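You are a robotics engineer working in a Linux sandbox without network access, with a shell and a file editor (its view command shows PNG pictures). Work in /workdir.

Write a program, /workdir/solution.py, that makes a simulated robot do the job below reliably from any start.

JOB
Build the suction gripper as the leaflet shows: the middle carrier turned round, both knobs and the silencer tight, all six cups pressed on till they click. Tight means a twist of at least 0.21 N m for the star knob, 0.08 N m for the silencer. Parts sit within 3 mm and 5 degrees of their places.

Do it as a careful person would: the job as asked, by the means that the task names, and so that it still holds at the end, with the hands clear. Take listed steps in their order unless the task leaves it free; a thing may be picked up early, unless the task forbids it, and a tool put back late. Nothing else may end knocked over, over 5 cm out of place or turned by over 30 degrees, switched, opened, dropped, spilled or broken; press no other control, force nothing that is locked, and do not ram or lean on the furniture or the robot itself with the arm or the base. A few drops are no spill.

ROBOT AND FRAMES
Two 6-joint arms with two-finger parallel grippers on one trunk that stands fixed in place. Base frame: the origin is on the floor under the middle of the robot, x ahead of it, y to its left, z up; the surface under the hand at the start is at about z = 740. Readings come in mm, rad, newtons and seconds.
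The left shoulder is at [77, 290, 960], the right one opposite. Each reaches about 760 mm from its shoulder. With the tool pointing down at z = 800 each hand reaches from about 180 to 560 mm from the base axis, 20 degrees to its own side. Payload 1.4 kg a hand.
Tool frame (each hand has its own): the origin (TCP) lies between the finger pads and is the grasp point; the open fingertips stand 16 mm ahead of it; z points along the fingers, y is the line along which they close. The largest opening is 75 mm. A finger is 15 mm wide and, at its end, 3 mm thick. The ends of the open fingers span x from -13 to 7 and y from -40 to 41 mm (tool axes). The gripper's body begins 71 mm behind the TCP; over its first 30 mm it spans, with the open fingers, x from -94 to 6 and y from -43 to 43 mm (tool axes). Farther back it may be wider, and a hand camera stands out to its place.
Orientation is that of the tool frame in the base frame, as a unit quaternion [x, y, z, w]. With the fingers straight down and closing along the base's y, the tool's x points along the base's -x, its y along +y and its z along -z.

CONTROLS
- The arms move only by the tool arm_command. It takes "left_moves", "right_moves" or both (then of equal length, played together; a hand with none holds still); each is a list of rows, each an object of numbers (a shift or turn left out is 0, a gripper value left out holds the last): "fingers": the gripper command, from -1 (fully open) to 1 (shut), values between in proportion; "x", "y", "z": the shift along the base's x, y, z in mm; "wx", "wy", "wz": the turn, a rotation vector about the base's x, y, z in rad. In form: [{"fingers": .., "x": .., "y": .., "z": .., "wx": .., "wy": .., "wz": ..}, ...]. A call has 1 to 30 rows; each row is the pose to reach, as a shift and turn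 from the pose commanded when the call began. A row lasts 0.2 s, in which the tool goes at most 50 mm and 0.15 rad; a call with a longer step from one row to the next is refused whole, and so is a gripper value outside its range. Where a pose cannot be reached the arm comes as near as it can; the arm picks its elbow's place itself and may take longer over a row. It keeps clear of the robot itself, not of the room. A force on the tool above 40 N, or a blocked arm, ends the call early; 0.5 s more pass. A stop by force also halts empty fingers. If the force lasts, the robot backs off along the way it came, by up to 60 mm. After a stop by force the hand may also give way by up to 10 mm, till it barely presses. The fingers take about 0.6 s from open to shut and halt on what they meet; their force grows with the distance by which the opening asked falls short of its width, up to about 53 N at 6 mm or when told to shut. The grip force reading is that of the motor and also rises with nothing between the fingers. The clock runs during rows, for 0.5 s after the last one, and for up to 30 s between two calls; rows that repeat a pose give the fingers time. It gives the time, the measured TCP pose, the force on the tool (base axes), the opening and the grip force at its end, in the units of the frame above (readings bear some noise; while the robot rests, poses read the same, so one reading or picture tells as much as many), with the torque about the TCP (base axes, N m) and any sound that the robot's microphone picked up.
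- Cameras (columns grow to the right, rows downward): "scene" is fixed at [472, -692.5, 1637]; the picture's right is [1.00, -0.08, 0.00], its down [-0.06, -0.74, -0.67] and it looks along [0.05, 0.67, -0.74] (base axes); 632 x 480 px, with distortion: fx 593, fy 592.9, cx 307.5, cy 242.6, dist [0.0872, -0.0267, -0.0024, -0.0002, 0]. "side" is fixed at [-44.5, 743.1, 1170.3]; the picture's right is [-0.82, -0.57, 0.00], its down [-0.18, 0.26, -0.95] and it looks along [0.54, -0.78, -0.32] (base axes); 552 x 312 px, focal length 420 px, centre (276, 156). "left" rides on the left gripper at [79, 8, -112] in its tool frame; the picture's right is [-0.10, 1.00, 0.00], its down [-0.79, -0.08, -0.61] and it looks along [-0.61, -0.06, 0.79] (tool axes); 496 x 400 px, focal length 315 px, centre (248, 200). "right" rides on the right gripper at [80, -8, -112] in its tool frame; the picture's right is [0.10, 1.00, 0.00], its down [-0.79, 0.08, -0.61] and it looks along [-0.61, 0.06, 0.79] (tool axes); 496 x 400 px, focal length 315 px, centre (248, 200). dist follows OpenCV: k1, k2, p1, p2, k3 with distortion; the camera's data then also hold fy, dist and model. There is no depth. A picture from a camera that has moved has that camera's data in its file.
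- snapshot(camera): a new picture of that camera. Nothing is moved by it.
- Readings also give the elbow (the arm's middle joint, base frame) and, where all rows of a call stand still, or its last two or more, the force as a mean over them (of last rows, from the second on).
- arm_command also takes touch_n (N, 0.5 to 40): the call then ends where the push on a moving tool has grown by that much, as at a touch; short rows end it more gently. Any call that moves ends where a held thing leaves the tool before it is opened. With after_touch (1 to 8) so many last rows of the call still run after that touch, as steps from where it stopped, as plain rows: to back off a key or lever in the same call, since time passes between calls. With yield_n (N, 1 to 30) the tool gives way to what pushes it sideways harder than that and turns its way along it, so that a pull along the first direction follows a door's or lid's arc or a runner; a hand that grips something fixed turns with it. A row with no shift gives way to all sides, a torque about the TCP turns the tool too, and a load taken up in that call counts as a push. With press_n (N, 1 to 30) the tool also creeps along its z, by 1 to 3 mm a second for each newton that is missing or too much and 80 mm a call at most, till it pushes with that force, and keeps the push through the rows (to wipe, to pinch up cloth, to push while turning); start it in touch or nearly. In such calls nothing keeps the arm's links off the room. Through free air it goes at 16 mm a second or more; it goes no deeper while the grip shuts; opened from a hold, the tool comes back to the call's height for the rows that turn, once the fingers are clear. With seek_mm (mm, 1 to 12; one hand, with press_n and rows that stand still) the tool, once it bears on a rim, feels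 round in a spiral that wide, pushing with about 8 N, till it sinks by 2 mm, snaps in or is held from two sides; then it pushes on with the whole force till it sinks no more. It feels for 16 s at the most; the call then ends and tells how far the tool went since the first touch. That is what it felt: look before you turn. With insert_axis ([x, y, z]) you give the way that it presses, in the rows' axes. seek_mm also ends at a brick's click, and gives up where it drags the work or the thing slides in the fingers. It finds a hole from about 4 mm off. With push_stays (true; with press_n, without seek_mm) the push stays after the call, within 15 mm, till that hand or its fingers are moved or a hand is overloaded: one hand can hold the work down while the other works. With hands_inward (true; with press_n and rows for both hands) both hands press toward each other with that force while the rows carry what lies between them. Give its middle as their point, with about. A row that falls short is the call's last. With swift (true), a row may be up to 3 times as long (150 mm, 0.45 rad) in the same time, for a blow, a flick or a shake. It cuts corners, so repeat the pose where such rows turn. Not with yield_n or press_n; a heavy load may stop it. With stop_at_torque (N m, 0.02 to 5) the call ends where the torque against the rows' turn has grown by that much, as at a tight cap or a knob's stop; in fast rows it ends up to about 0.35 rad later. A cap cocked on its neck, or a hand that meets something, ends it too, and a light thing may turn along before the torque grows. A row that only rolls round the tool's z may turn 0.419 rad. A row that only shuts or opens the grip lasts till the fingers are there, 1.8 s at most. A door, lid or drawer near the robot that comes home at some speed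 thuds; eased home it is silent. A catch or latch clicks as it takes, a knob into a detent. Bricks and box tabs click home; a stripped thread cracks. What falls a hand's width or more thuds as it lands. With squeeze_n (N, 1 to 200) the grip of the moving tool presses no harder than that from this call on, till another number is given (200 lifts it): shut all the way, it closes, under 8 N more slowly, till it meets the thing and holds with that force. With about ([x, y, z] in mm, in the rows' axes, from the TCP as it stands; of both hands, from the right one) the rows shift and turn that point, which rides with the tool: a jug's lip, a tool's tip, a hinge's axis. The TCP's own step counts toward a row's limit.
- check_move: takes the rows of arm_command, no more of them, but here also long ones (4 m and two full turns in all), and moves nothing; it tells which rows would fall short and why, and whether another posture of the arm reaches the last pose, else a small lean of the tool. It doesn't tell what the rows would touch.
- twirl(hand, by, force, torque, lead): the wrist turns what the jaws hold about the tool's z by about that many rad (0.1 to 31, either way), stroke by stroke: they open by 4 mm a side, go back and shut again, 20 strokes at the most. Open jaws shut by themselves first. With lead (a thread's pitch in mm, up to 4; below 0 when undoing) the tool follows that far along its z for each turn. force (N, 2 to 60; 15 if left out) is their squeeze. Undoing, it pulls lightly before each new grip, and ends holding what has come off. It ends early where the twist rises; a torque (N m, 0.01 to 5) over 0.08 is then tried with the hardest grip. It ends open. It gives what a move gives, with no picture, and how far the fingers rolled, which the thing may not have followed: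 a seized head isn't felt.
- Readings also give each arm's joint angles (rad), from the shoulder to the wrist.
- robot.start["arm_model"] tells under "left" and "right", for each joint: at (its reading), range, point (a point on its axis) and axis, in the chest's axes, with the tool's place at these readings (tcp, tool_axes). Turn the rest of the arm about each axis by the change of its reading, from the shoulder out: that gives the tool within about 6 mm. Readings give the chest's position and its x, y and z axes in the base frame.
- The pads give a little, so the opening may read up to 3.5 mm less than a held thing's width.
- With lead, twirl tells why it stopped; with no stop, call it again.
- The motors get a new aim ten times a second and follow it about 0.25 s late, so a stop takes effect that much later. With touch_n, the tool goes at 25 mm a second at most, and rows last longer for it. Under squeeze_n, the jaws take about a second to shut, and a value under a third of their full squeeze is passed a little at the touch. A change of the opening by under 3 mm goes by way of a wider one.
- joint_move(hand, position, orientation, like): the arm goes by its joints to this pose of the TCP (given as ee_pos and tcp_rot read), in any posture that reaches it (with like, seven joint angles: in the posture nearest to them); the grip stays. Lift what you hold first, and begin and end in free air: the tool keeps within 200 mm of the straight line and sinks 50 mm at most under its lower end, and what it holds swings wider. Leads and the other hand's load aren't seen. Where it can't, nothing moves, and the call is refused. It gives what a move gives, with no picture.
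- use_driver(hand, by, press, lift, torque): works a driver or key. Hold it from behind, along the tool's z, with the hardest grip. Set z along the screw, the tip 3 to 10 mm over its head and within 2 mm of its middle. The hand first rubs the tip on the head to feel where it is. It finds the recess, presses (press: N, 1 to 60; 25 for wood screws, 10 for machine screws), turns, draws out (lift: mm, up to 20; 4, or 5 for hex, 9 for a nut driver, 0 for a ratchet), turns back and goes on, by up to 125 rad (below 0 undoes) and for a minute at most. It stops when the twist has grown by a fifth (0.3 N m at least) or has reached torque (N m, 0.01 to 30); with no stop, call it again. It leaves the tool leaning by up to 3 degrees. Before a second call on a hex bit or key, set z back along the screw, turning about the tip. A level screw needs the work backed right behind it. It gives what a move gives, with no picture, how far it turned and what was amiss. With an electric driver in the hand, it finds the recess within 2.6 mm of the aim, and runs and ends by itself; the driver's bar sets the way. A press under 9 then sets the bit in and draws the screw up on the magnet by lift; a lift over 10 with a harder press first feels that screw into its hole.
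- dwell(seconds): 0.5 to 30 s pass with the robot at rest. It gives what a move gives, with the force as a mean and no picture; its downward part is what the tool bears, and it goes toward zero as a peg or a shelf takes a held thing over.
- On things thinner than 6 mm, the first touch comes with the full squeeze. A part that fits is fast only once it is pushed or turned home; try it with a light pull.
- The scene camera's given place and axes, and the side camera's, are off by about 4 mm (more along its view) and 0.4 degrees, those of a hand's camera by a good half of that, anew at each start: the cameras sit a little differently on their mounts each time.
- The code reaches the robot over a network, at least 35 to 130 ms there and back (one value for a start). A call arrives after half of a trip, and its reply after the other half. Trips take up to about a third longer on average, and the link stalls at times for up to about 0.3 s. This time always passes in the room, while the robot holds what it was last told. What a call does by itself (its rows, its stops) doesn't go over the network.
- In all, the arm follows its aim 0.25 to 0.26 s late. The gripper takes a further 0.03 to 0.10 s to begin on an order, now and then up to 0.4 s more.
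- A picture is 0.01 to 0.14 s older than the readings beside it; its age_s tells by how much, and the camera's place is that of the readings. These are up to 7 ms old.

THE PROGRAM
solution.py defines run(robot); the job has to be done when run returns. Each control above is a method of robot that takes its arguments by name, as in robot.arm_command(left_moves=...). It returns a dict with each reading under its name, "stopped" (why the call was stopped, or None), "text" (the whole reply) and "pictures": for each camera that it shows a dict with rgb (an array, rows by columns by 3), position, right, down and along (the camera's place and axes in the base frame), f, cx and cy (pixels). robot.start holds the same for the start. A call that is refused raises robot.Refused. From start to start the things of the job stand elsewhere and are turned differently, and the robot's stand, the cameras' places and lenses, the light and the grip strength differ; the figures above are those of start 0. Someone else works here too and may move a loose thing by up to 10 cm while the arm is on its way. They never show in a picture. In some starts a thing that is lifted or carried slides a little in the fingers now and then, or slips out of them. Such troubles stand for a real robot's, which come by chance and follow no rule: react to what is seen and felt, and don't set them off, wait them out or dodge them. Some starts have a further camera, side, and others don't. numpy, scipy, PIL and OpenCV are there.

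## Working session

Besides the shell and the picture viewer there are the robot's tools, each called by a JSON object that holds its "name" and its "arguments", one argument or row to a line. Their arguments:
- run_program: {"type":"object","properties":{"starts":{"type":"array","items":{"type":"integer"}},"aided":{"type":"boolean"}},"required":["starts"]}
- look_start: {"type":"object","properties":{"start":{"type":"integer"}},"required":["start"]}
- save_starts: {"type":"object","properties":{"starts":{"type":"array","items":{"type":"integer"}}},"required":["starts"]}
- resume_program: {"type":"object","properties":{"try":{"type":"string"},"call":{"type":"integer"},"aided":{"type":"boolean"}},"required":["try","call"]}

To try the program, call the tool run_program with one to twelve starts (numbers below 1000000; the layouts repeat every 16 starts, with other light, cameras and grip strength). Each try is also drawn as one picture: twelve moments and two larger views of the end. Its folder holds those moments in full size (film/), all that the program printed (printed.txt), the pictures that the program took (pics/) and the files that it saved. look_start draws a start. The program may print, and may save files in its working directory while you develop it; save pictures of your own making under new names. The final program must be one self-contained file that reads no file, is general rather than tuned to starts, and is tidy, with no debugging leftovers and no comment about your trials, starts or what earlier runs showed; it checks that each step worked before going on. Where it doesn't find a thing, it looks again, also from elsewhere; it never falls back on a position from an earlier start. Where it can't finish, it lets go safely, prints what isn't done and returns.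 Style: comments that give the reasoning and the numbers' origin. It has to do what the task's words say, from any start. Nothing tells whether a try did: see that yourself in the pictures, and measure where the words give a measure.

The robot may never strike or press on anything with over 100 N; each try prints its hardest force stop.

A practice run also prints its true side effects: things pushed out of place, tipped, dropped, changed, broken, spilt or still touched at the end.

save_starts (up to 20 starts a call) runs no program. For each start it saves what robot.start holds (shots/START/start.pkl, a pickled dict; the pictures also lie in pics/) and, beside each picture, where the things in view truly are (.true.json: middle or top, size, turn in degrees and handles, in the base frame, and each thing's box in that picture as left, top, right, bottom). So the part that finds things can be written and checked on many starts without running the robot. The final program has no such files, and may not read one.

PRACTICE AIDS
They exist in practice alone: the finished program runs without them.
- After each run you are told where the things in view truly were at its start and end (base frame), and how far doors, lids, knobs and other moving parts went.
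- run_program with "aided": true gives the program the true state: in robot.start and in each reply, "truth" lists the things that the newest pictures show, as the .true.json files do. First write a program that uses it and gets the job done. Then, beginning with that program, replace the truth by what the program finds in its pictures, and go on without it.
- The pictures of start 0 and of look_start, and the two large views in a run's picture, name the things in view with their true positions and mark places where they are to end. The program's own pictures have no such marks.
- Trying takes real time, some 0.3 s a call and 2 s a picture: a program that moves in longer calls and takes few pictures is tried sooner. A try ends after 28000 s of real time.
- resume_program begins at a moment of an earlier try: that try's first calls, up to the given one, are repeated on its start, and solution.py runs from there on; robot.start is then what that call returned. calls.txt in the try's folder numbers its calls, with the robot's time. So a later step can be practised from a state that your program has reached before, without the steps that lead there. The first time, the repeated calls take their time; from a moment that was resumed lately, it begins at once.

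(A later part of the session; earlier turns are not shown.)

```bash
cd /workdir && ls && wc -l src/*.py && cat build.py ed.py bdrop.py
```

```text
L.py
a1.py
a2.py
a3.py
a4.py
b1.py
b2.py
b3.py
b4.py
ba.pkl
ba.py
ba0.py
ba2.py
ba3.pkl
ba3.py
base0.py
bdrop.py
bfit.pkl
body.py
body2.py
build.py
c1.py
c2.py
c3.py
c4.py
d1.py
d2.py
d3.py
ds.pkl
ds.py
ds_old.pkl
dv.py
e1.py
e2.py
e3.py
e4.py
ed.py
f1.py
geo.json
geo.py
k1.pkl
k1.py
k2.py
k3.py
k4.py
k5.py
k6.pkl
k6.py
k7.py
k8.py
kdata.pkl
kin.py
l1.py
l2.py
l3.py
mont.py
p1.py
p2.py
p3.py
p4.py
p5.py
p6.py
pf.py
pf2.py
pfit.pkl
pics
q1.py
q2.py
q3.py
q4.py
r1.py
r2.py
r3.py
rb
rb.py
runs
s1.py
s2.py
s3.py
sh.py
shots
show.py
sl.py
solution.py
src
src_old1
src_old2
src_old3
src_old4
start0
t1.py
t10.py
t2.py
t3.py
t4.py
t5.py
t6.py
t7.py
t8.py
t9.py
u1.py
u2.py
u3.py
u4.py
u5.py
u6.py
v
vis.py
z1.py
z2.py
z3.py
zoom.py
    43 src/a_kin.py
   101 src/m0_head.py
   190 src/m1_shapes.py
   189 src/m2_view.py
   105 src/m3_find.py
   266 src/m4_arm.py
   106 src/m5_bench.py
   204 src/m6_plan.py
   314 src/m7_work.py
   236 src/m8_job.py
    45 src/x_arm.py
    93 src/z_dev.py
  1892 total
"""build.py final | build.py dev [body.py [run checkpoint]]"""
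import sys,os,pickle,base64
src=''.join(open('src/'+f).read() for f in sorted(os.listdir('src')) if f[0]=='m')
if sys.argv[1]=='final':
    src=''.join(l for l in src.splitlines(True) if not l.rstrip().endswith('#dev'))
else:
    src+=open('src/z_dev.py').read()
    if len(sys.argv)>2 and sys.argv[2]!='-': src+=open(sys.argv[2]).read()
    if len(sys.argv)>3:
        L=pickle.load(open(f'runs/{sys.argv[3]}/log.pkl','rb'))
        c=[e for e in L if e['tag']=='checkpoint' and (e['name']==sys.argv[4] or str(e['call'])==sys.argv[4])][-1]
        st=pickle.loads(c['state']);r=[e['reply'] for e in L if e['call']<=c['call'] and 'left_ee_pos' in e.get('reply',{})][-1]
        st['reply']={k:v for k,v in r.items() if k not in('pictures','truth','arm_model')}
        src+='RESUME=pickle.loads(base64.b64decode(%r))\n'%base64.b64encode(pickle.dumps(st))
        print('resume',sys.argv[3],'call',c['call'])
compile(src,'solution.py','exec');open('solution.py','w').write(src)
def sub(f,a,b,n=1):
    f='/workdir/src/'+[x for x in __import__('os').listdir('/workdir/src') if x.startswith(f)][0] if '/' not in f and '.' not in f else f
    s=open(f).read(); assert s.count(a)>=1,(f,a); assert n==0 or s.count(a)==1,(f,a,s.count(a)); open(f,'w').write(s.replace(a,b))
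def between(f,a,b,new):
    f='/workdir/src/'+[x for x in __import__('os').listdir('/workdir/src') if x.startswith(f)][0]
    s=open(f).read(); i=s.index(a); j=s.index(b,i) if b else len(s); open(f,'w').write(s[:i]+new+s[j:])
def body(robot):
    job = Job(robot)
    for step in list(job.steps())[:9]:
        checkpoint(job, step[0], 1); job.attempt(*step[1:])
    rng = np.random.default_rng(int(abs(robot.start['left_ee_pos'][0]) * 10))
    def states(kind):
        r = robot.snapshot(camera='scene')
        return [(t['centre'], t['tilt']) for t in r.get('truth', []) if t['name'] == kind.name]
    for n, kind in enumerate(ORDER):
        checkpoint(job, 'drop %d %s' % (n, kind.name), 1)
        def drop():
            things = job.round_up(kind)
            arm = job.take([things[rng.integers(len(things))]], lambda arm, hold, points: (0, None))
            for _ in range(200):
                tilt = {CARRIERS: 50, BARS: 60}.get(kind, rng.uniform(0, 50)) * rng.choice([-1, 1])
                R = arm.pose()[:3, :3]; h = rot(2, heading_of(arm.pose()))
                T = frame(h @ rot(0, tilt * DEG) @ h.T @ R, arm.pose()[:3, 3] + UP * (20 if kind is BARS else 50) + rng.normal(size=3) * [15, 15, 0] * (1 + _ / 30))
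                if arm.strain(T) < np.inf and job.bench.room(T, 50, job.bench.points(), 10, arm.load, arm.hold) >= 10: break
            else: T = moved(arm.pose(), UP * 60)
            job.travel(arm, T)
            arm.open(50); arm.go(moved(arm.pose(), UP * 30)); arm.open(0)
        if not job.attempt(drop): continue
        job.attempt(job.finish); print(kind.name, 'dropped', states(kind)); note('DROPPED', s=str(states(kind)))
        checkpoint(job, 'recover %d %s' % (n, kind.name), 1)
        job.survey(job.scene(), .01)
        ok = job.attempt(job.round_up, kind); job.attempt(job.finish)
        print('   recovered', ok, len(job.bench.loose(kind)), states(kind)); note('RECOVERED', s=str(states(kind)))
ORDER = [CARRIERS, BARS, KNOBS, SILENCERS, LARGE_CUPS, SMALL_CUPS, CARRIERS]
```

```bash
cd /workdir && cat src/m0_head.py src/m1_shapes.py
```

```text
"""Builds the suction gripper of the leaflet: carriers, clamp bar, star knobs, silencer and cups.

The arms are soft and their readings are off by several degrees, so nothing is placed by readings alone.
Outline models of the parts are fitted to the hand cameras' pictures, the bolted-down base serves as the
calibration target, and the last millimetre of each joint is found by touch.

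Lengths are in mm, angles in rad, forces in N. A pose is a 4 x 4 matrix.
"""
import functools
import itertools

import cv2
import numpy as np
from scipy.spatial.transform import Rotation

DEG = np.pi / 180
UP = np.array([0., 0., 1.])


# ---------------------------------------------------------------- poses

def rot(axis, angle):
    """Rotation about the x (0), y (1) or z (2) axis."""
    c, s = np.cos(angle), np.sin(angle)
    i, j = (axis + 1) % 3, (axis + 2) % 3
    R = np.eye(3)
    R[i, i], R[i, j], R[j, i], R[j, j] = c, -s, s, c
    return R


def frame(R=np.eye(3), p=(0, 0, 0)):
    T = np.eye(4)
    T[:3, :3], T[:3, 3] = R, p
    return T


def flat(x, y, z, yaw=0.):
    return frame(rot(2, yaw), (x, y, z))


def from_axes(axes, p):
    """Pose from three axes that are given with few decimals, so not quite square."""
    return frame(Rotation.from_matrix(np.transpose(axes)).as_matrix(), p)


def inv(T):
    return frame(T[:3, :3].T, -T[:3, :3].T @ T[:3, 3])


def apply(T, X):
    return np.asarray(X) @ T[:3, :3].T + T[:3, 3]


def moved(T, shift):
    return frame(T[:3, :3], T[:3, 3] + shift)


def nudge(T, d):
    """T shifted by d[:3] and turned about its own origin by the rotation vector d[3:]."""
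    return frame(Rotation.from_rotvec(d[3:]).as_matrix() @ T[:3, :3], T[:3, 3] + d[:3])


def gap(A, B):
    """The nudge that takes B to A."""
    return np.r_[A[:3, 3] - B[:3, 3], Rotation.from_matrix(A[:3, :3] @ B[:3, :3].T).as_rotvec()]


def yaw_of(T):
    return np.arctan2(T[1, 0] - T[0, 1], T[0, 0] + T[1, 1])


def turned(T, point, angle):
    """T turned about the vertical through the point."""
    return flat(*point, angle) @ moved(T, -point)


def heading_of(T):
    return np.arctan2(-T[0, 1], T[1, 1])


def wrap(angle, period=2 * np.pi):
    return (angle + period / 2) % period - period / 2


def norm(v):
    return np.linalg.norm(v, axis=-1)


def trust(mm, degrees, axes=np.eye(3)):
    """Information matrix of a pose that is known to so many mm and degrees (one number or one per axis)."""
    both = np.kron(np.eye(2), axes)
    return both @ np.diag(np.r_[np.ones(3) * mm, np.ones(3) * degrees * DEG] ** -2.) @ both.T


DOWN = np.diag([-1., 1., -1.])


def hand(heading=0., lean=0., side=0.):
    """Tool orientation: fingers down, leaning so that they point toward the heading, tilted to one side."""
    return rot(2, heading) @ rot(0, side) @ rot(1, -lean) @ DOWN


# ---------------------------------------------------------------- shapes

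def ring(x0, x1, y0, y1, z):
    return np.array([[x0, y0, z], [x1, y0, z], [x1, y1, z], [x0, y1, z]], float)


def box(x0, x1, y0, y1, z0, z1):
    return [(ring(x0, x1, y0, y1, z0), ring(x0, x1, y0, y1, z1))]


def lathe(x, y, *profile, n=24):
    """Cone frustums through the (radius, height) points of the profile; a radius may vary round the rim."""
    a = np.arange(n) * 2 * np.pi / n
    grow = np.cos(np.pi / n) ** -.67        # the polygon then has the circle's mean radius
    rings = [np.c_[x + r * grow * np.cos(a), y + r * grow * np.sin(a), np.full(n, z)] for r, z in profile]
    return [(lo, hi) for lo, hi in zip(rings, rings[1:]) if hi[0, 2] > lo[0, 2]]


def spot(x, y, r, z):
    """A circle drawn on a level face."""
    return lathe(x, y, (r, z), (r, z + .01))


def patch(a, b, c, d, step):
    """Points about a step apart on the quadrangle with the opposite sides a-b and c-d."""
    u, v = ((np.arange(n) + .5) / n for n in (int(norm(a - b) / step) + 1, int(norm(a - c) / step) + 1))
    u, v = u[:, None, None], v[None, :, None]
    return ((a * u + b * (1 - u)) * v + (c * u + d * (1 - u)) * (1 - v)).reshape(-1, 3)


class Shape:
    """A union of convex solids, each spanned by a lower and an upper ring of corners.

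    The solids are given by colour. Those named 'unseen' hide what is behind them and are in the way,
    but their edges are too faint or too rough to fit to; 'lines' have edges but no sure colour; a 'bevel' is
    rounded, so only its rim shows. Wires are bare edges. On a smooth shape the shading makes inner edges
    wander, so only its silhouette and its spots count.
    """
    FACES = 26      # 24 sides and two ends at most

    def __init__(self, wires=(), smooth=False, **coloured):
        self.solids = [solid for solids in coloured.values() for solid in solids]
        self.colours = [colour for colour, solids in coloured.items() for _ in solids]
        self.planes = np.zeros((len(self.solids), self.FACES, 4))
        self.planes[:, :, 3] = 1e9
        self.balls = np.zeros((len(self.solids), 4))
        self.wires, self.smooth, self.samples = wires, smooth, None
        corners, edges, k = [], [np.zeros((0, 5), int)], 0
        for s, (lo, hi) in enumerate(self.solids):
            n = len(lo)
            i, j, one = np.arange(n), (np.arange(n) + 1) % n, np.ones(n, int)
            both = np.vstack([lo, hi])
            middle = both.mean(0)
            N = np.vstack([np.cross(hi[j] - lo, hi - lo[j]), np.cross(lo, lo[j]).sum(0), np.cross(hi, hi[j]).sum(0)])
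            C = np.vstack([(lo + lo[j] + hi + hi[j]) / 4, lo.mean(0), hi.mean(0)])
            N *= (np.sign(((C - middle) * N).sum(1)) / norm(N))[:, None]
            self.planes[s, :n + 2] = np.c_[N, (N * C).sum(1)]
            self.balls[s] = np.r_[middle, norm(both - middle).max()]
            if self.colours[s] != 'unseen':
                # An edge is: two corners, the two faces that meet there, and whether it is a sharp one.
                thin, bevel = norm(hi[0] - lo[0]) < .02, self.colours[s] == 'bevel'
                f, sharp = self.FACES * s, one * (thin or not (smooth or bevel))
                edges.append(np.c_[k + n + i, k + n + j, f + i, (f + n + 1) * one, sharp])
                if not thin:
                    edges.append(np.c_[k + j, k + n + j, f + i, f + j, sharp * (n == 4)])
                if not (thin or bevel or any(np.array_equal(lo, top) for _, top in self.solids)):
                    edges.append(np.c_[k + i, k + j, f + i, (f + n) * one, sharp])
            corners.append(both)
            k += 2 * n
        for wire in wires:
            i, one = k + np.arange(len(wire) - 1), np.ones(len(wire) - 1, int)
            edges.append(np.c_[i, i + 1, -one, -one, one])
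            corners.append(wire)
            k += len(wire)
        self.corners, self.edges = np.vstack(corners), np.vstack(edges)
        self.half = np.ptp(self.corners, axis=0) / 2
        self.middle = self.corners.min(0) + self.half

    def skin(self):
        """Points at most 5 mm apart all over the surface, and the colour at each."""
        if self.samples is None:
            points, colours = [], []
            for (lo, hi), colour in zip(self.solids, self.colours):
                n = len(lo)
                quads = [(lo[i], lo[i - 1], hi[i], hi[i - 1]) for i in range(0, n, 1 + n // 20)]
                quads += [end[[0, n // 4, 3 * n // 4, n // 2]] for end in (lo, hi)]
                points.append(np.vstack([patch(*quad, 5.) for quad in quads]))
                colours += [colour] * len(points[-1])
            self.samples = np.vstack(points), np.array(colours)
        return self.samples

    def hides(self, eye, X, margin):
        """For each point, whether the shape (grown by the margin) cuts the line of sight to it."""
        length = norm(X - eye)
        ray, centre = (X - eye) / length[:, None], self.balls[:, :3] - eye
        along, radius = ray @ centre.T, self.balls[:, 3] + 2 * abs(margin)
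        i, s = np.nonzero((norm(centre) ** 2 - along ** 2 < radius ** 2) & (along - radius < length[:, None]))
        P = self.planes[s]
        slope = np.einsum('kfj,kj->kf', P[:, :, :3], ray[i])
        t = (P[:, :, 3] + margin - P[:, :, :3] @ eye) / np.where(abs(slope) < 1e-9, 1e-9, slope)
        enter, leave = np.where(slope < -1e-9, t, -1e9).max(1), np.where(slope < -1e-9, 1e9, t).min(1)
        hidden = np.zeros(len(X), bool)
        hidden[i[(enter < leave) & (enter < length[i]) & (leave > 0)]] = True
        return hidden

    def distance(self, X, most):
        """How far the nearest of the points stays outside the shape (never overrated), up to `most`."""
        X = X[(abs(X - self.middle) < self.half + most).all(1)]
        for (lo, hi), planes, ball in zip(self.solids, self.planes, self.balls):
            near = X[((X - ball[:3]) ** 2) @ np.ones(3) < (ball[3] + most) ** 2]
            if len(near):
                most = min(most, (planes[:len(lo) + 2, :3] @ near.T - planes[:len(lo) + 2, 3:]).max(0).min())
        return most


def grounded(T, corners):
    """T raised or lowered till the lowest of these corners is at height 0."""
    return moved(T, -UP * apply(T, corners)[:, 2].min())


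def joined(*parts):
    """One shape made of several, each given with its pose."""
    coloured = {}
    for shape, T in parts:
        for (lo, hi), colour in zip(shape.solids, shape.colours):
            coloured.setdefault(colour, []).append((apply(T, lo), apply(T, hi)))
    return Shape([apply(T, wire) for shape, T in parts for wire in shape.wires], all(shape.smooth for shape, _ in parts), **coloured)


# All sizes below were measured on the parts in hand camera pictures, to about 0.3 mm.
# The base's frame lies on top of its plate, x toward the ejector; a part's frame lies under its middle.
TABLE, PLATE = 740., 800.           # heights of the mat and of the base's plate
SLOT, PIN, PIN_TOP = 50.57, 21., 10.8       # the pairs of pins stand at y = 0, +-SLOT and x = +-PIN
STUD, STUD_TOP = 90.07, 40.9
NIPPLE, NIPPLE_TOP = 97.65, 7.3
CARRIER_TOP, STEM = 16., 39.        # the tall stem stands at x = STEM, the short one opposite
BAR_TOP, BOARD_TOP = 12., 10.

POSTS = ([(x, y, 2.95, PIN_TOP) for y in (-SLOT, 0, SLOT) for x in (-PIN, PIN)]
         + [(0, y, 3.83, STUD_TOP) for y in (-STUD, STUD)])
LABEL = np.array([[-51.9, y, z] for y, z in ((-45.2, -4.6), (45.2, -4.6), (45.2, -16.75), (-45.2, -16.75), (-45.2, -4.6))])
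BASE = Shape(
    wires=[LABEL],
    pale=box(-51.8, 51.6, -104.7, 104.7, -19.15, -.9),
    dark=box(51.6, 111.3, -12.35, 12.35, -23.4, -.75) + [s for y in (-SLOT, 0, SLOT) for s in spot(0, y, 7.5, 0)]
    + [s for x, y, r, top in POSTS for s in lathe(x, y, (r, 0), (r, top - .95), n=12)],
    brass=lathe(NIPPLE, 0, (4.55, -.75), (4.55, NIPPLE_TOP - .95)),
    bevel=[(ring(-51.8, 51.6, -104.7, 104.7, -.9), ring(-51.2, 51., -104.1, 104.1, 0))]
    + [s for x, y, r, top in POSTS + [(NIPPLE, 0, 4.55, NIPPLE_TOP)] for s in lathe(x, y, (r, top - .95), (r - .95, top), n=12)],
    unseen=box(-56, 56, -56, 56, TABLE - PLATE, -52) + box(-25, 25, -25, 25, -52, -18) + box(63, 83, -36, 0, -21, -3))
CARRIER = Shape(
    grey=box(-50, 50, -11, 11, 0, CARRIER_TOP) + spot(-PIN, 0, 3.3, CARRIER_TOP) + spot(PIN, 0, 3.3, CARRIER_TOP),
    brass=lathe(-STEM, 0, (6.7, 20), (6.7, 25.6), (3.55, 25.6), (3.55, 32.6), n=16)
    + lathe(STEM, 0, (5.3, 20), (5.3, 43.6), (2.45, 43.6), (2.45, 50.5), n=16),
    unseen=[s for x in (-STEM, STEM) for s in lathe(x, 0, (8.5, CARRIER_TOP), (8.5, 20), n=12)])
BAR = Shape(red=box(-103.2, 103.2, -8.85, 8.85, .2, 11.8), lines=spot(-STUD, 0, 5.8, 11.8) + spot(STUD, 0, 5.8, 11.8))
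FITTED_BAR = Shape(unseen=box(-104, 104, -10, 10, 0, BAR_TOP))      # it has 1.5 mm of play, so it is no landmark
STAR = np.tile([16.9, 15.7, 14.15, 15.7], 6)
KNOB = Shape(smooth=True, brass=spot(0, 0, 6.38, 22.3),
             dark=lathe(0, 0, (8.9, .25), (8.9, 9.15), (STAR, 9.15), (STAR, 21.25)) + spot(0, 0, 4.23, 22.31),
             bevel=lathe(0, 0, (STAR, 21.25), (STAR - .4, 21.5)))
SILENCER = Shape(smooth=True, dark=lathe(0, 0, (11.52, 0), (11.52, 9.95)) + spot(0, 0, 10.94, 9.95),
                 pale=lathe(0, 0, (10.94, 9.95), (10.94, 43.56), (10.02, 44.73)))
LARGE_CUP = Shape(smooth=True, blue=lathe(
    0, 0, (7.45, .64), (7.45, 9.5), (12.77, 11.23), (13.43, 13.33), (9.91, 17.87), (13.56, 23.66)))
SMALL_CUP = Shape(smooth=True, orange=lathe(
    0, 0, (6.06, .38), (6.06, 8.32), (8.8, 9.91), (9.44, 11.52), (7.08, 14.83), (9.52, 18.87)))
BOARD_PIECE = Shape(unseen=lathe(0, 0, (34, -BOARD_TOP), (34, 0)))      # the part of the peg board under one cup
# The leaflet is an A3 sheet that leans back by 30 degrees; its frame lies in the middle of its lower edge.
LEAFLET = Shape(unseen=[(ring(0, 250, -210, 210, 0), ring(149, 150, -210, 210, 257))],
                wires=[np.array([[0, -210, 0], [0, 210, 0], [149, 210, 257], [149, -210, 257], [0, -210, 0.]])])

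# The hand cameras in their tool frames, and the rim of a finger as they see it (y from the pad outward).
MOUNT = {side: from_axes([[-.097 * s, .9952, 0], [-.787, -.077 * s, -.612], [-.609, -.06 * s, .7908]], [79.5, 7.8 * s, -111.4])
         for side, s in (('left', 1), ('right', -1))}
FINGER_RIM = np.array([[5.78, 23.96, -51.66], [5.7, 7.69, -12.5], [5.54, 2.7, 15.62], [4.69, 0, 15.42],
                       [-7.12, -.34, 12.72], [-45.84, 1.36, -29.31]])
# Cuts through a finger: z, the x of its back edge, its thickness. Its front edge runs straight at x = 5.7.
FINGER_CUTS = [(-66, -90, 24), (-52, -90, 24), (-40, -56, 17), (-12.5, -31, 7.7), (15.6, -5, 2.7)]


@functools.cache
def gripper(opening):
    """The hand in its tool frame, without and with its camera: body, motor and the two wedge-shaped fingers."""
    solids = box(-94, 6, -43, 43, -100, -62) + box(-74, -14, -30, 30, -190, -100)
    for side in (-1, 1):
        cuts = [ring(back, 5.7, side * opening / 2, side * (opening / 2 + thick), z) for z, back, thick in FINGER_CUTS]
        solids += zip(cuts, cuts[1:])
    return Shape(unseen=solids), Shape(unseen=solids + box(70, 103, -19, 19, -137, -105))
```

```bash
cd /workdir && cat src/m2_view.py src/m3_find.py
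```

```text
# ---------------------------------------------------------------- pictures

MAT = np.array([96., 124., 105.])       # the mat's colour where the base's plate looks plain grey


class Fit:
    """A pose found in a picture: its information matrix, and how many of the outline's points lie on edges."""

    def __init__(self, pose, information=np.zeros((6, 6)), hits=0, points=0):
        self.pose, self.information, self.hits, self.score = pose, information, hits, 0.
        self.share = hits / max(points, 1)
        self.merit = self.share * hits ** .3        # a good share counts for more the longer the outline is


class View:
    """A picture and the pose of its camera. `cover` lists (shape, pose) of what is known to block the sight."""
    PAD = 100

    def __init__(self, picture, pose=None, cover=()):
        self.rgb = picture['rgb']
        self.size = np.array(self.rgb.shape[1::-1])
        self.pose = from_axes([picture[k] for k in ('right', 'down', 'along')], picture['position']) if pose is None else pose
        self.f = np.array([picture['f'], picture.get('fy', picture['f'])])
        self.c = np.array([picture['cx'], picture['cy']]) - .5
        self.dist = np.array(picture.get('dist', np.zeros(5)), float)
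        self.cover = list(cover)
        self.smooth = cv2.GaussianBlur(self.rgb.astype(np.float32), (0, 0), .6)
        self.gx, self.gy = cv2.Scharr(self.smooth, -1, 1, 0) / 32, cv2.Scharr(self.smooth, -1, 0, 1) / 32
        self.responses, self.masks = {}, None

    def project(self, X):
        P = apply(inv(self.pose), X)
        x, y = (P[..., i] / np.maximum(P[..., 2], 5.) for i in (0, 1))
        k1, k2, p1, p2, k3 = self.dist
        r = np.minimum(x * x + y * y, 1.)
        return np.stack([x * k + 2 * p1 * x * y + p2 * (r + 2 * x * x),
                         y * k + 2 * p2 * x * y + p1 * (r + 2 * y * y)], -1) * self.f + self.c

    def on_level(self, pixel, z):
        """The point at height z that shows at this pixel."""
        K = np.array([[self.f[0], 0, self.c[0]], [0, self.f[1], self.c[1]], [0, 0, 1]])
        ray = self.pose[:3, :3] @ np.r_[cv2.undistortPoints(np.array([[pixel]], float), K, self.dist).ravel(), 1]
        return self.pose[:3, 3] + ray * (z - self.pose[2, 3]) / min(ray[2], -.01)

    def visible(self, shape, T, X, others, bare=False):
        """Which of the shape's points X show; `bare` asks as if the picture had no rim and nothing in front."""
        W, eye = apply(T, X), self.pose[:3, 3]
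        uv = self.project(W)
        ok = (((uv > 3) & (uv < self.size - 4)).all(1) & (apply(inv(self.pose), W)[:, 2] > 20)) | bare
        blockers = [] if bare else [(s, U, 1.) for s, U in self.cover] + [(s, U, .3) for s, U in others]
        for blocker, U, margin in [(shape, T, -.08)] + blockers:
            ok[ok] = ~blocker.hides(apply(inv(U), eye), apply(inv(U), W[ok]), margin)
        return ok

    def outline(self, shape, T, others, spacing=2., bare=False):
        """Visible points on the shape's rims and sharp edges, some pixels apart, and the edges' directions."""
        planes, eye = shape.planes.reshape(-1, 4), apply(inv(T), self.pose[:3, 3])
        front = np.r_[planes[:, :3] @ eye > planes[:, 3], True]
        a, b, f, g, sharp = shape.edges.T
        keep = (front[f] != front[g]) | (front[f] & (sharp > 0))
        A, B = shape.corners[a[keep]], shape.corners[b[keep]]
        length = np.minimum(norm(self.project(apply(T, A)) - self.project(apply(T, B))), 900) + 1e-9
        end = np.cumsum(length)
        along = np.arange(spacing / 2, end[-1], spacing)
        e = np.searchsorted(end, along)
        X = B[e] + (A - B)[e] * ((end[e] - along) / length[e])[:, None]
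        ok = self.visible(shape, T, X, others, bare)
        if shape.smooth:
            ok[ok] = (sharp[keep][e[ok]] > 0) | ~shape.hides(eye, 2 * X[ok] - eye, -.08)
        D = (A - B)[e[ok]]
        return X[ok], D / norm(D)[:, None]

    def normals(self, T, X, D):
        uv = self.project(apply(T, X))
        t = self.project(apply(T, X + .1 * D)) - uv
        return uv, np.c_[t[:, 1], -t[:, 0]] / (norm(t)[:, None] + 1e-12)

    def nearest_edges(self, uv, n, reach):
        """Along each normal: the offset and the contrast of the likeliest edge that runs the right way."""
        s = np.arange(-np.ceil(2 * reach) - 1, np.ceil(2 * reach) + 2) / 2
        line = (uv[:, None] + s[:, None] * n[:, None]).astype(np.float32)
        gx, gy = (cv2.remap(g, line, None, cv2.INTER_CUBIC) for g in (self.gx, self.gy))
        nx, ny = n[:, 0, None, None], n[:, 1, None, None]
        across, askew = norm(gx * nx + gy * ny), norm(gx * ny - gy * nx)
        before, here, after = across[:, :-2], across[:, 1:-1], across[:, 2:]
        peak = (here >= before) & (here > after) & (here > 4) & (askew[:, 1:-1] < .6 * here)    # grain stays under 4
        offset = s[1:-1] + peak * .25 * (before - after) / np.minimum(before + after - 2 * here, -1e-6)
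        score = peak * np.sqrt(here) * np.exp(-1.5 * (offset / reach) ** 2)
        best = np.arange(len(uv)), score.argmax(1)
        # Light bleeds over an edge, which shifts it toward its dark side: by 0.6 pixels between black and white.
        beside = uv[:, None] + (offset[best][:, None] + [-1.7, 1.7])[:, :, None] * n[:, None]
        a, b = (cv2.remap(self.smooth, beside.astype(np.float32), None, cv2.INTER_LINEAR) + 4).transpose(1, 0, 2)
        bleed = .6 * ((b - a) ** 3 / (b + a)).sum(1) / (((b - a) ** 2).sum(1) + 1e-6)
        return offset[best] + bleed, here[best] * (score[best] > 0)

    def fit(self, shape, T, information, others=(), prior=None, reaches=(5, 4, 3, 2, 1.5, 1.5)):
        """Pulls the outline onto the picture's edges by robust least squares, with a prior on the pose."""
        prior = T if prior is None else prior
        for k, reach in enumerate(reaches):
            if k % 2 == 0:
                X, D = self.outline(shape, T, others)
                if len(X) < 8:
                    return Fit(T)
            uv, n = self.normals(T, X, D)
            offset, contrast = self.nearest_edges(uv, n, reach)
            goal = uv + offset[:, None] * n
            for _ in range(4):
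                W = apply(T, X)
                P = apply(inv(self.pose), W)
                miss = ((goal - self.project(W)) * n).sum(1)
                m = n * self.f / P[:, 2:]
                pull = np.c_[m, -(m * P[:, :2]).sum(1) / P[:, 2]] @ self.pose[:3, :3].T
                J = np.c_[pull, np.cross(W - T[:3, 3], pull)]
                weight = contrast / (contrast + 15) / (1 + (miss / (.3 * reach)) ** 2) / .6 ** 2
                H = J.T @ (J * weight[:, None])
                T = nudge(T, np.linalg.solve(H + information, J.T @ (weight * miss) + information @ gap(prior, T)))
        return Fit(T, H, int(((contrast > 0) & (abs(miss) < .8)).sum()), len(X))

    def response(self, slack):
        """For eight directions, how clear an edge lies within `slack` pixels of each pixel."""
        if slack not in self.responses:
            maps = []
            for angle in np.arange(8) * np.pi / 8:
                c, s = float(np.cos(angle)), float(np.sin(angle))
                m = np.maximum(norm(self.gx * c + self.gy * s) - norm(self.gx * s - self.gy * c) - 2, 0)
                m = cv2.dilate(m / (m + 12), cv2.getStructuringElement(cv2.MORPH_ELLIPSE, (2 * slack + 1,) * 2))
                maps.append(np.pad(cv2.GaussianBlur(m, (0, 0), 1 + slack / 3), self.PAD))
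            self.responses[slack] = maps
        return self.responses[slack]

    def search(self, shape, guesses, reach, information, others=(), slack=3, keep=4, prior=None):
        """Slides each guess's outline over the picture by up to `reach` mm, then fits the best few."""
        reach = int(min(self.PAD, reach * self.f[0] / norm(apply(guesses[0], shape.middle) - self.pose[:3, 3])))
        maps, stride, span, slid = self.response(slack), 1 + (slack > 1), 2 * reach + 1, []
        for T in guesses:
            X, D = self.outline(shape, T, others, spacing=max(2., slack + 1.))
            if len(X) < 8:
                continue
            uv, n = self.normals(T, X, D)
            ways = np.round(np.arctan2(n[:, 1], n[:, 0]) * 8 / np.pi).astype(int) % 8
            total = sum(maps[way][v:v + span:stride, u:u + span:stride]
                        for (u, v), way in zip(np.round(uv).astype(int) + self.PAD - reach, ways))
            pixels = np.array(np.unravel_index(total.argmax(), total.shape))[::-1] * stride - reach
            depth = apply(inv(self.pose) @ T, X.mean(0))[2]
            slid.append((total.max() / len(X) ** .8, moved(T, self.pose[:3, :2] @ (pixels / self.f * depth)), T))
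        slid.sort(key=lambda s: -s[0])
        reaches = (2 * slack + 2, slack + 3, slack + 2, 3, 2, 2, 1.5, 1.5)
        fits = [self.fit(shape, T, information, others, guess if prior is None else prior, reaches) for _, T, guess in slid[:keep]]
        return max(fits, key=lambda f: f.merit, default=Fit(guesses[0]))

    def mask(self, colour):
        """Pixels of a colour, after the mat's green has been used to take out the camera's colour cast."""
        if self.masks is None:
            h, s, v = cv2.split(cv2.cvtColor(self.smooth, cv2.COLOR_RGB2HSV))
            green = (h > 90) & (h < 195) & (s > .15) & (v > 50)
            mat = np.median(self.smooth[green], 0) if green.mean() > .02 else MAT
            even = (self.smooth * (MAT / mat)).astype(np.float32)
            h, s, v = cv2.split(cv2.cvtColor(even, cv2.COLOR_RGB2HSV))
            greenness = np.log(even + 3) @ [-.5, 1, -.5]        # 0.21 on the mat, 0 on grey
            grey = ((greenness < .11) & (s < .3)) | (v < 55)
            self.masks = dict(
                brass=(h > 28) & (h < 70) & (s > .27) & (v > 55),
                red=((h < 12) | (h > 335)) & (s > .45) & (v > 30),
                orange=(h > 4) & (h < 28) & (s > .45) & (v > 50),
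                blue=(h > 200) & (h < 240) & (s > .45) & (v > 40),
                grey=grey, pale=grey & (v > 115), dark=grey & (v < 150))
        return self.masks[colour]

    def paint(self, shape, T, others=(), quick=False):
        """How well the picture has the shape's colours where it should, from 0 to 1."""
        X, colours = (a[::3 if quick else 1] for a in shape.skin())
        ok = ~np.isin(colours, ('unseen', 'lines', 'bevel'))
        ok[ok] = self.visible(shape, T, X[ok], others)
        u, v = np.round(self.project(apply(T, X[ok]))).astype(int).T
        agree = [self.mask(c)[v, u][colours[ok] == c] for c in set(colours[ok])]
        weights = [len(a) ** .5 for a in agree]
        return np.average([a.mean() for a in agree], weights=weights) if agree else 0.

    def blobs(self, colour, z, smallest, largest):
        """The middles (pixels) of the patches of a colour whose area in mm2, at height z, lies in the range."""
        _, _, stats, middles = cv2.connectedComponentsWithStats(self.mask(colour).astype(np.uint8))
        found = []
        for pixels, middle in zip(stats[1:, cv2.CC_STAT_AREA], middles[1:]):
            point = self.on_level(middle, z)
            if pixels > 2 and smallest < pixels * (apply(inv(self.pose), point)[2] / self.f[0]) ** 2 < largest:
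                found.append(middle)
        return found


# ---------------------------------------------------------------- finding parts

class Kind:
    """What is known of a sort of part.

    marks:  (colour, point) of the patches that give it away in a picture
    period: the turn about its z after which it looks the same; 0 for a round part
    width:  what the fingers span when they hold it
    grip:   the height at which the pads' middle belongs; the fingertips reach 8.5 mm lower
    level:  the height that it stands on
    """

    def __init__(self, name, count, shape, marks, period, width, grip, level=TABLE):
        self.name, self.count, self.shape, self.marks = name, count, shape, marks
        self.period, self.width, self.grip, self.level = period, width, grip, level
        self.round, self.opening = period < np.pi, width + 14       # 7 mm to spare on each side
        self.upright = self


class Fallen(Kind):
    """A way in which a dropped part comes to lie. Its frame is on the mat, under the point where it is gripped.

    tilt:   degrees about an axis, after a spin about the part's own z
    leeway: how many degrees short of standing it may be let go, and still tips the right way
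    """

    def __init__(self, kind, tilt, point, width, leeway, spin=0, axis=1):
        R = rot(axis, tilt * DEG) @ rot(2, spin * DEG)
        self.inner = T = grounded(frame(R, -R @ point), kind.shape.corners)
        period = kind.period if tilt == 180 or axis == 0 else 2 * np.pi
        super().__init__(kind.name, 0, joined((kind.shape, T)), [(c, apply(T, p)) for c, p in kind.marks],
                         period, width, max(12.5, apply(T, point)[2]))
        # The wrist leans through a quarter turn at most, so what stands on its head is first laid on its side.
        self.upright, self.axis, self.turn, self.leeway = kind, axis, -min(tilt, 90), leeway


CARRIERS = Kind('cup carrier', 3, CARRIER, [('brass', (STEM, 0, 33)), ('brass', (-STEM, 0, 25))], 2 * np.pi, 22, 11.5)
BARS = Kind('clamp bar', 1, BAR, [('red', (x, 0, 8)) for x in (0, -40, 40)], np.pi, 18, 10.5)
KNOBS = Kind('star knob', 2, KNOB, [('dark', (0, 0, 15)), ('brass', (0, 0, 22))], np.pi / 3, 34, 15)
SILENCERS = Kind('silencer', 1, SILENCER, [('pale', (0, 0, 29))], 0, 22.4, 34)
LARGE_CUPS = Kind('large suction cup', 3, LARGE_CUP, [('blue', (0, 0, 16))], 0, 27, 16, TABLE + BOARD_TOP)
SMALL_CUPS = Kind('small suction cup', 3, SMALL_CUP, [('orange', (0, 0, 12))], 0, 18.6, 13, TABLE + BOARD_TOP)
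CUPS = LARGE_CUPS, SMALL_CUPS
KINDS = [BARS, CARRIERS, LARGE_CUPS, SMALL_CUPS, KNOBS, SILENCERS]
# A carrier is taken by its tall stem. A knob or a cup lies on two of its rims, which gives the tilts.
FALLEN = ([Fallen(CARRIERS, 90, (STEM, 0, 33), 10.6, 20, spin) for spin in (-90, 90)]
          + [Fallen(BARS, 90, (0, 5, 6), BAR_TOP, 45, axis=0)]
          + [Fallen(kind, tilt, (0, 0, z), kind.width, 25 if tilt == 180 else 15, 30) for kind, z, tilts in (
              (KNOBS, 15, (58, 90, 180)), (SILENCERS, 24, (90, 180)),
              (LARGE_CUPS, 13, (63, 90, 180)), (SMALL_CUPS, 11, (72, 90, 180))) for tilt in tilts])
AREAS = dict(brass=(15, 700), red=(500, 9000), dark=(400, 3000), pale=(400, 2200), blue=(200, 1400), orange=(80, 800))


def judged(view, shape, fit, others):
    """Gives the fit its score: edges and colours have to agree, and a fair part of the thing has to show."""
    whole = len(view.outline(shape, fit.pose, (), bare=True)[0])
    fit.score = fit.share * view.paint(shape, fit.pose, others) * min(1., fit.hits / max(.35 * whole, 30))
    return fit


def candidates(view, kind, others, z_error):
    """Fits the kind's shape to each patch of colour that may belong to such a part."""
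    yaws = np.arange(0, kind.period - .01, min(15 * DEG, kind.period / (4 if kind.round else 36))) if kind.period else [0]
    for colour in sorted({c for c, _ in kind.marks}):
        marks = [np.array(p, float) for c, p in kind.marks if c == colour]
        for pixel in view.blobs(colour, kind.level + marks[0][2], *AREAS[colour]):
            spots = [view.on_level(pixel, kind.level + mark[2]) for mark in marks]
            if not (250 < spots[0][0] < 800 and abs(spots[0][1]) < 520):
                continue
            guesses = [flat(*(at - rot(2, yaw) @ mark), yaw) for at, mark in zip(spots, marks) for yaw in yaws]
            paints = np.array([view.paint(kind.shape, T, quick=True) for T in guesses])
            best = [guesses[i] for i in np.argsort(-paints)[:4 if kind is kind.upright else 24] if paints[i] > .3]
            if best:
                fit = view.search(kind.shape, best, 10., trust((20, 20, z_error), (.3, .3, 20)), others, slack=1)
                yield judged(view, kind.shape, fit, others)


class Thing:
    def __init__(self, kind, pose, score=1.):
        self.kind, self.pose, self.score = kind, pose, score
        self.state = 'loose'    # or 'held', 'mounted', or 'joined' once it counts as a piece of the base's shape

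    @property
    def shape(self):
        return self.kind.shape

    def middle(self):
        return apply(self.pose, self.shape.middle)

    def apart(self, other):
        points = apply(inv(self.pose) @ other.pose, other.shape.skin()[0])
        return norm(self.middle() - other.middle()) > self.kind.upright.width and self.shape.distance(points, 0) > -3


def detect(view, kind, others, z_error, fallen):
    """Every part of this kind that the picture shows, the clearest first; with `fallen`, however it lies."""
    ways = [kind] + [way for way in FALLEN if fallen and way.upright is kind]
    found = [Thing(way, fit.pose, fit.score) for way in ways for fit in candidates(view, way, others, z_error)]
    kept = []
    for thing in sorted(found, key=lambda t: -t.score):
        if thing.score > .4 and all(thing.apart(other) for other in kept):
            kept.append(thing)
    return kept
```

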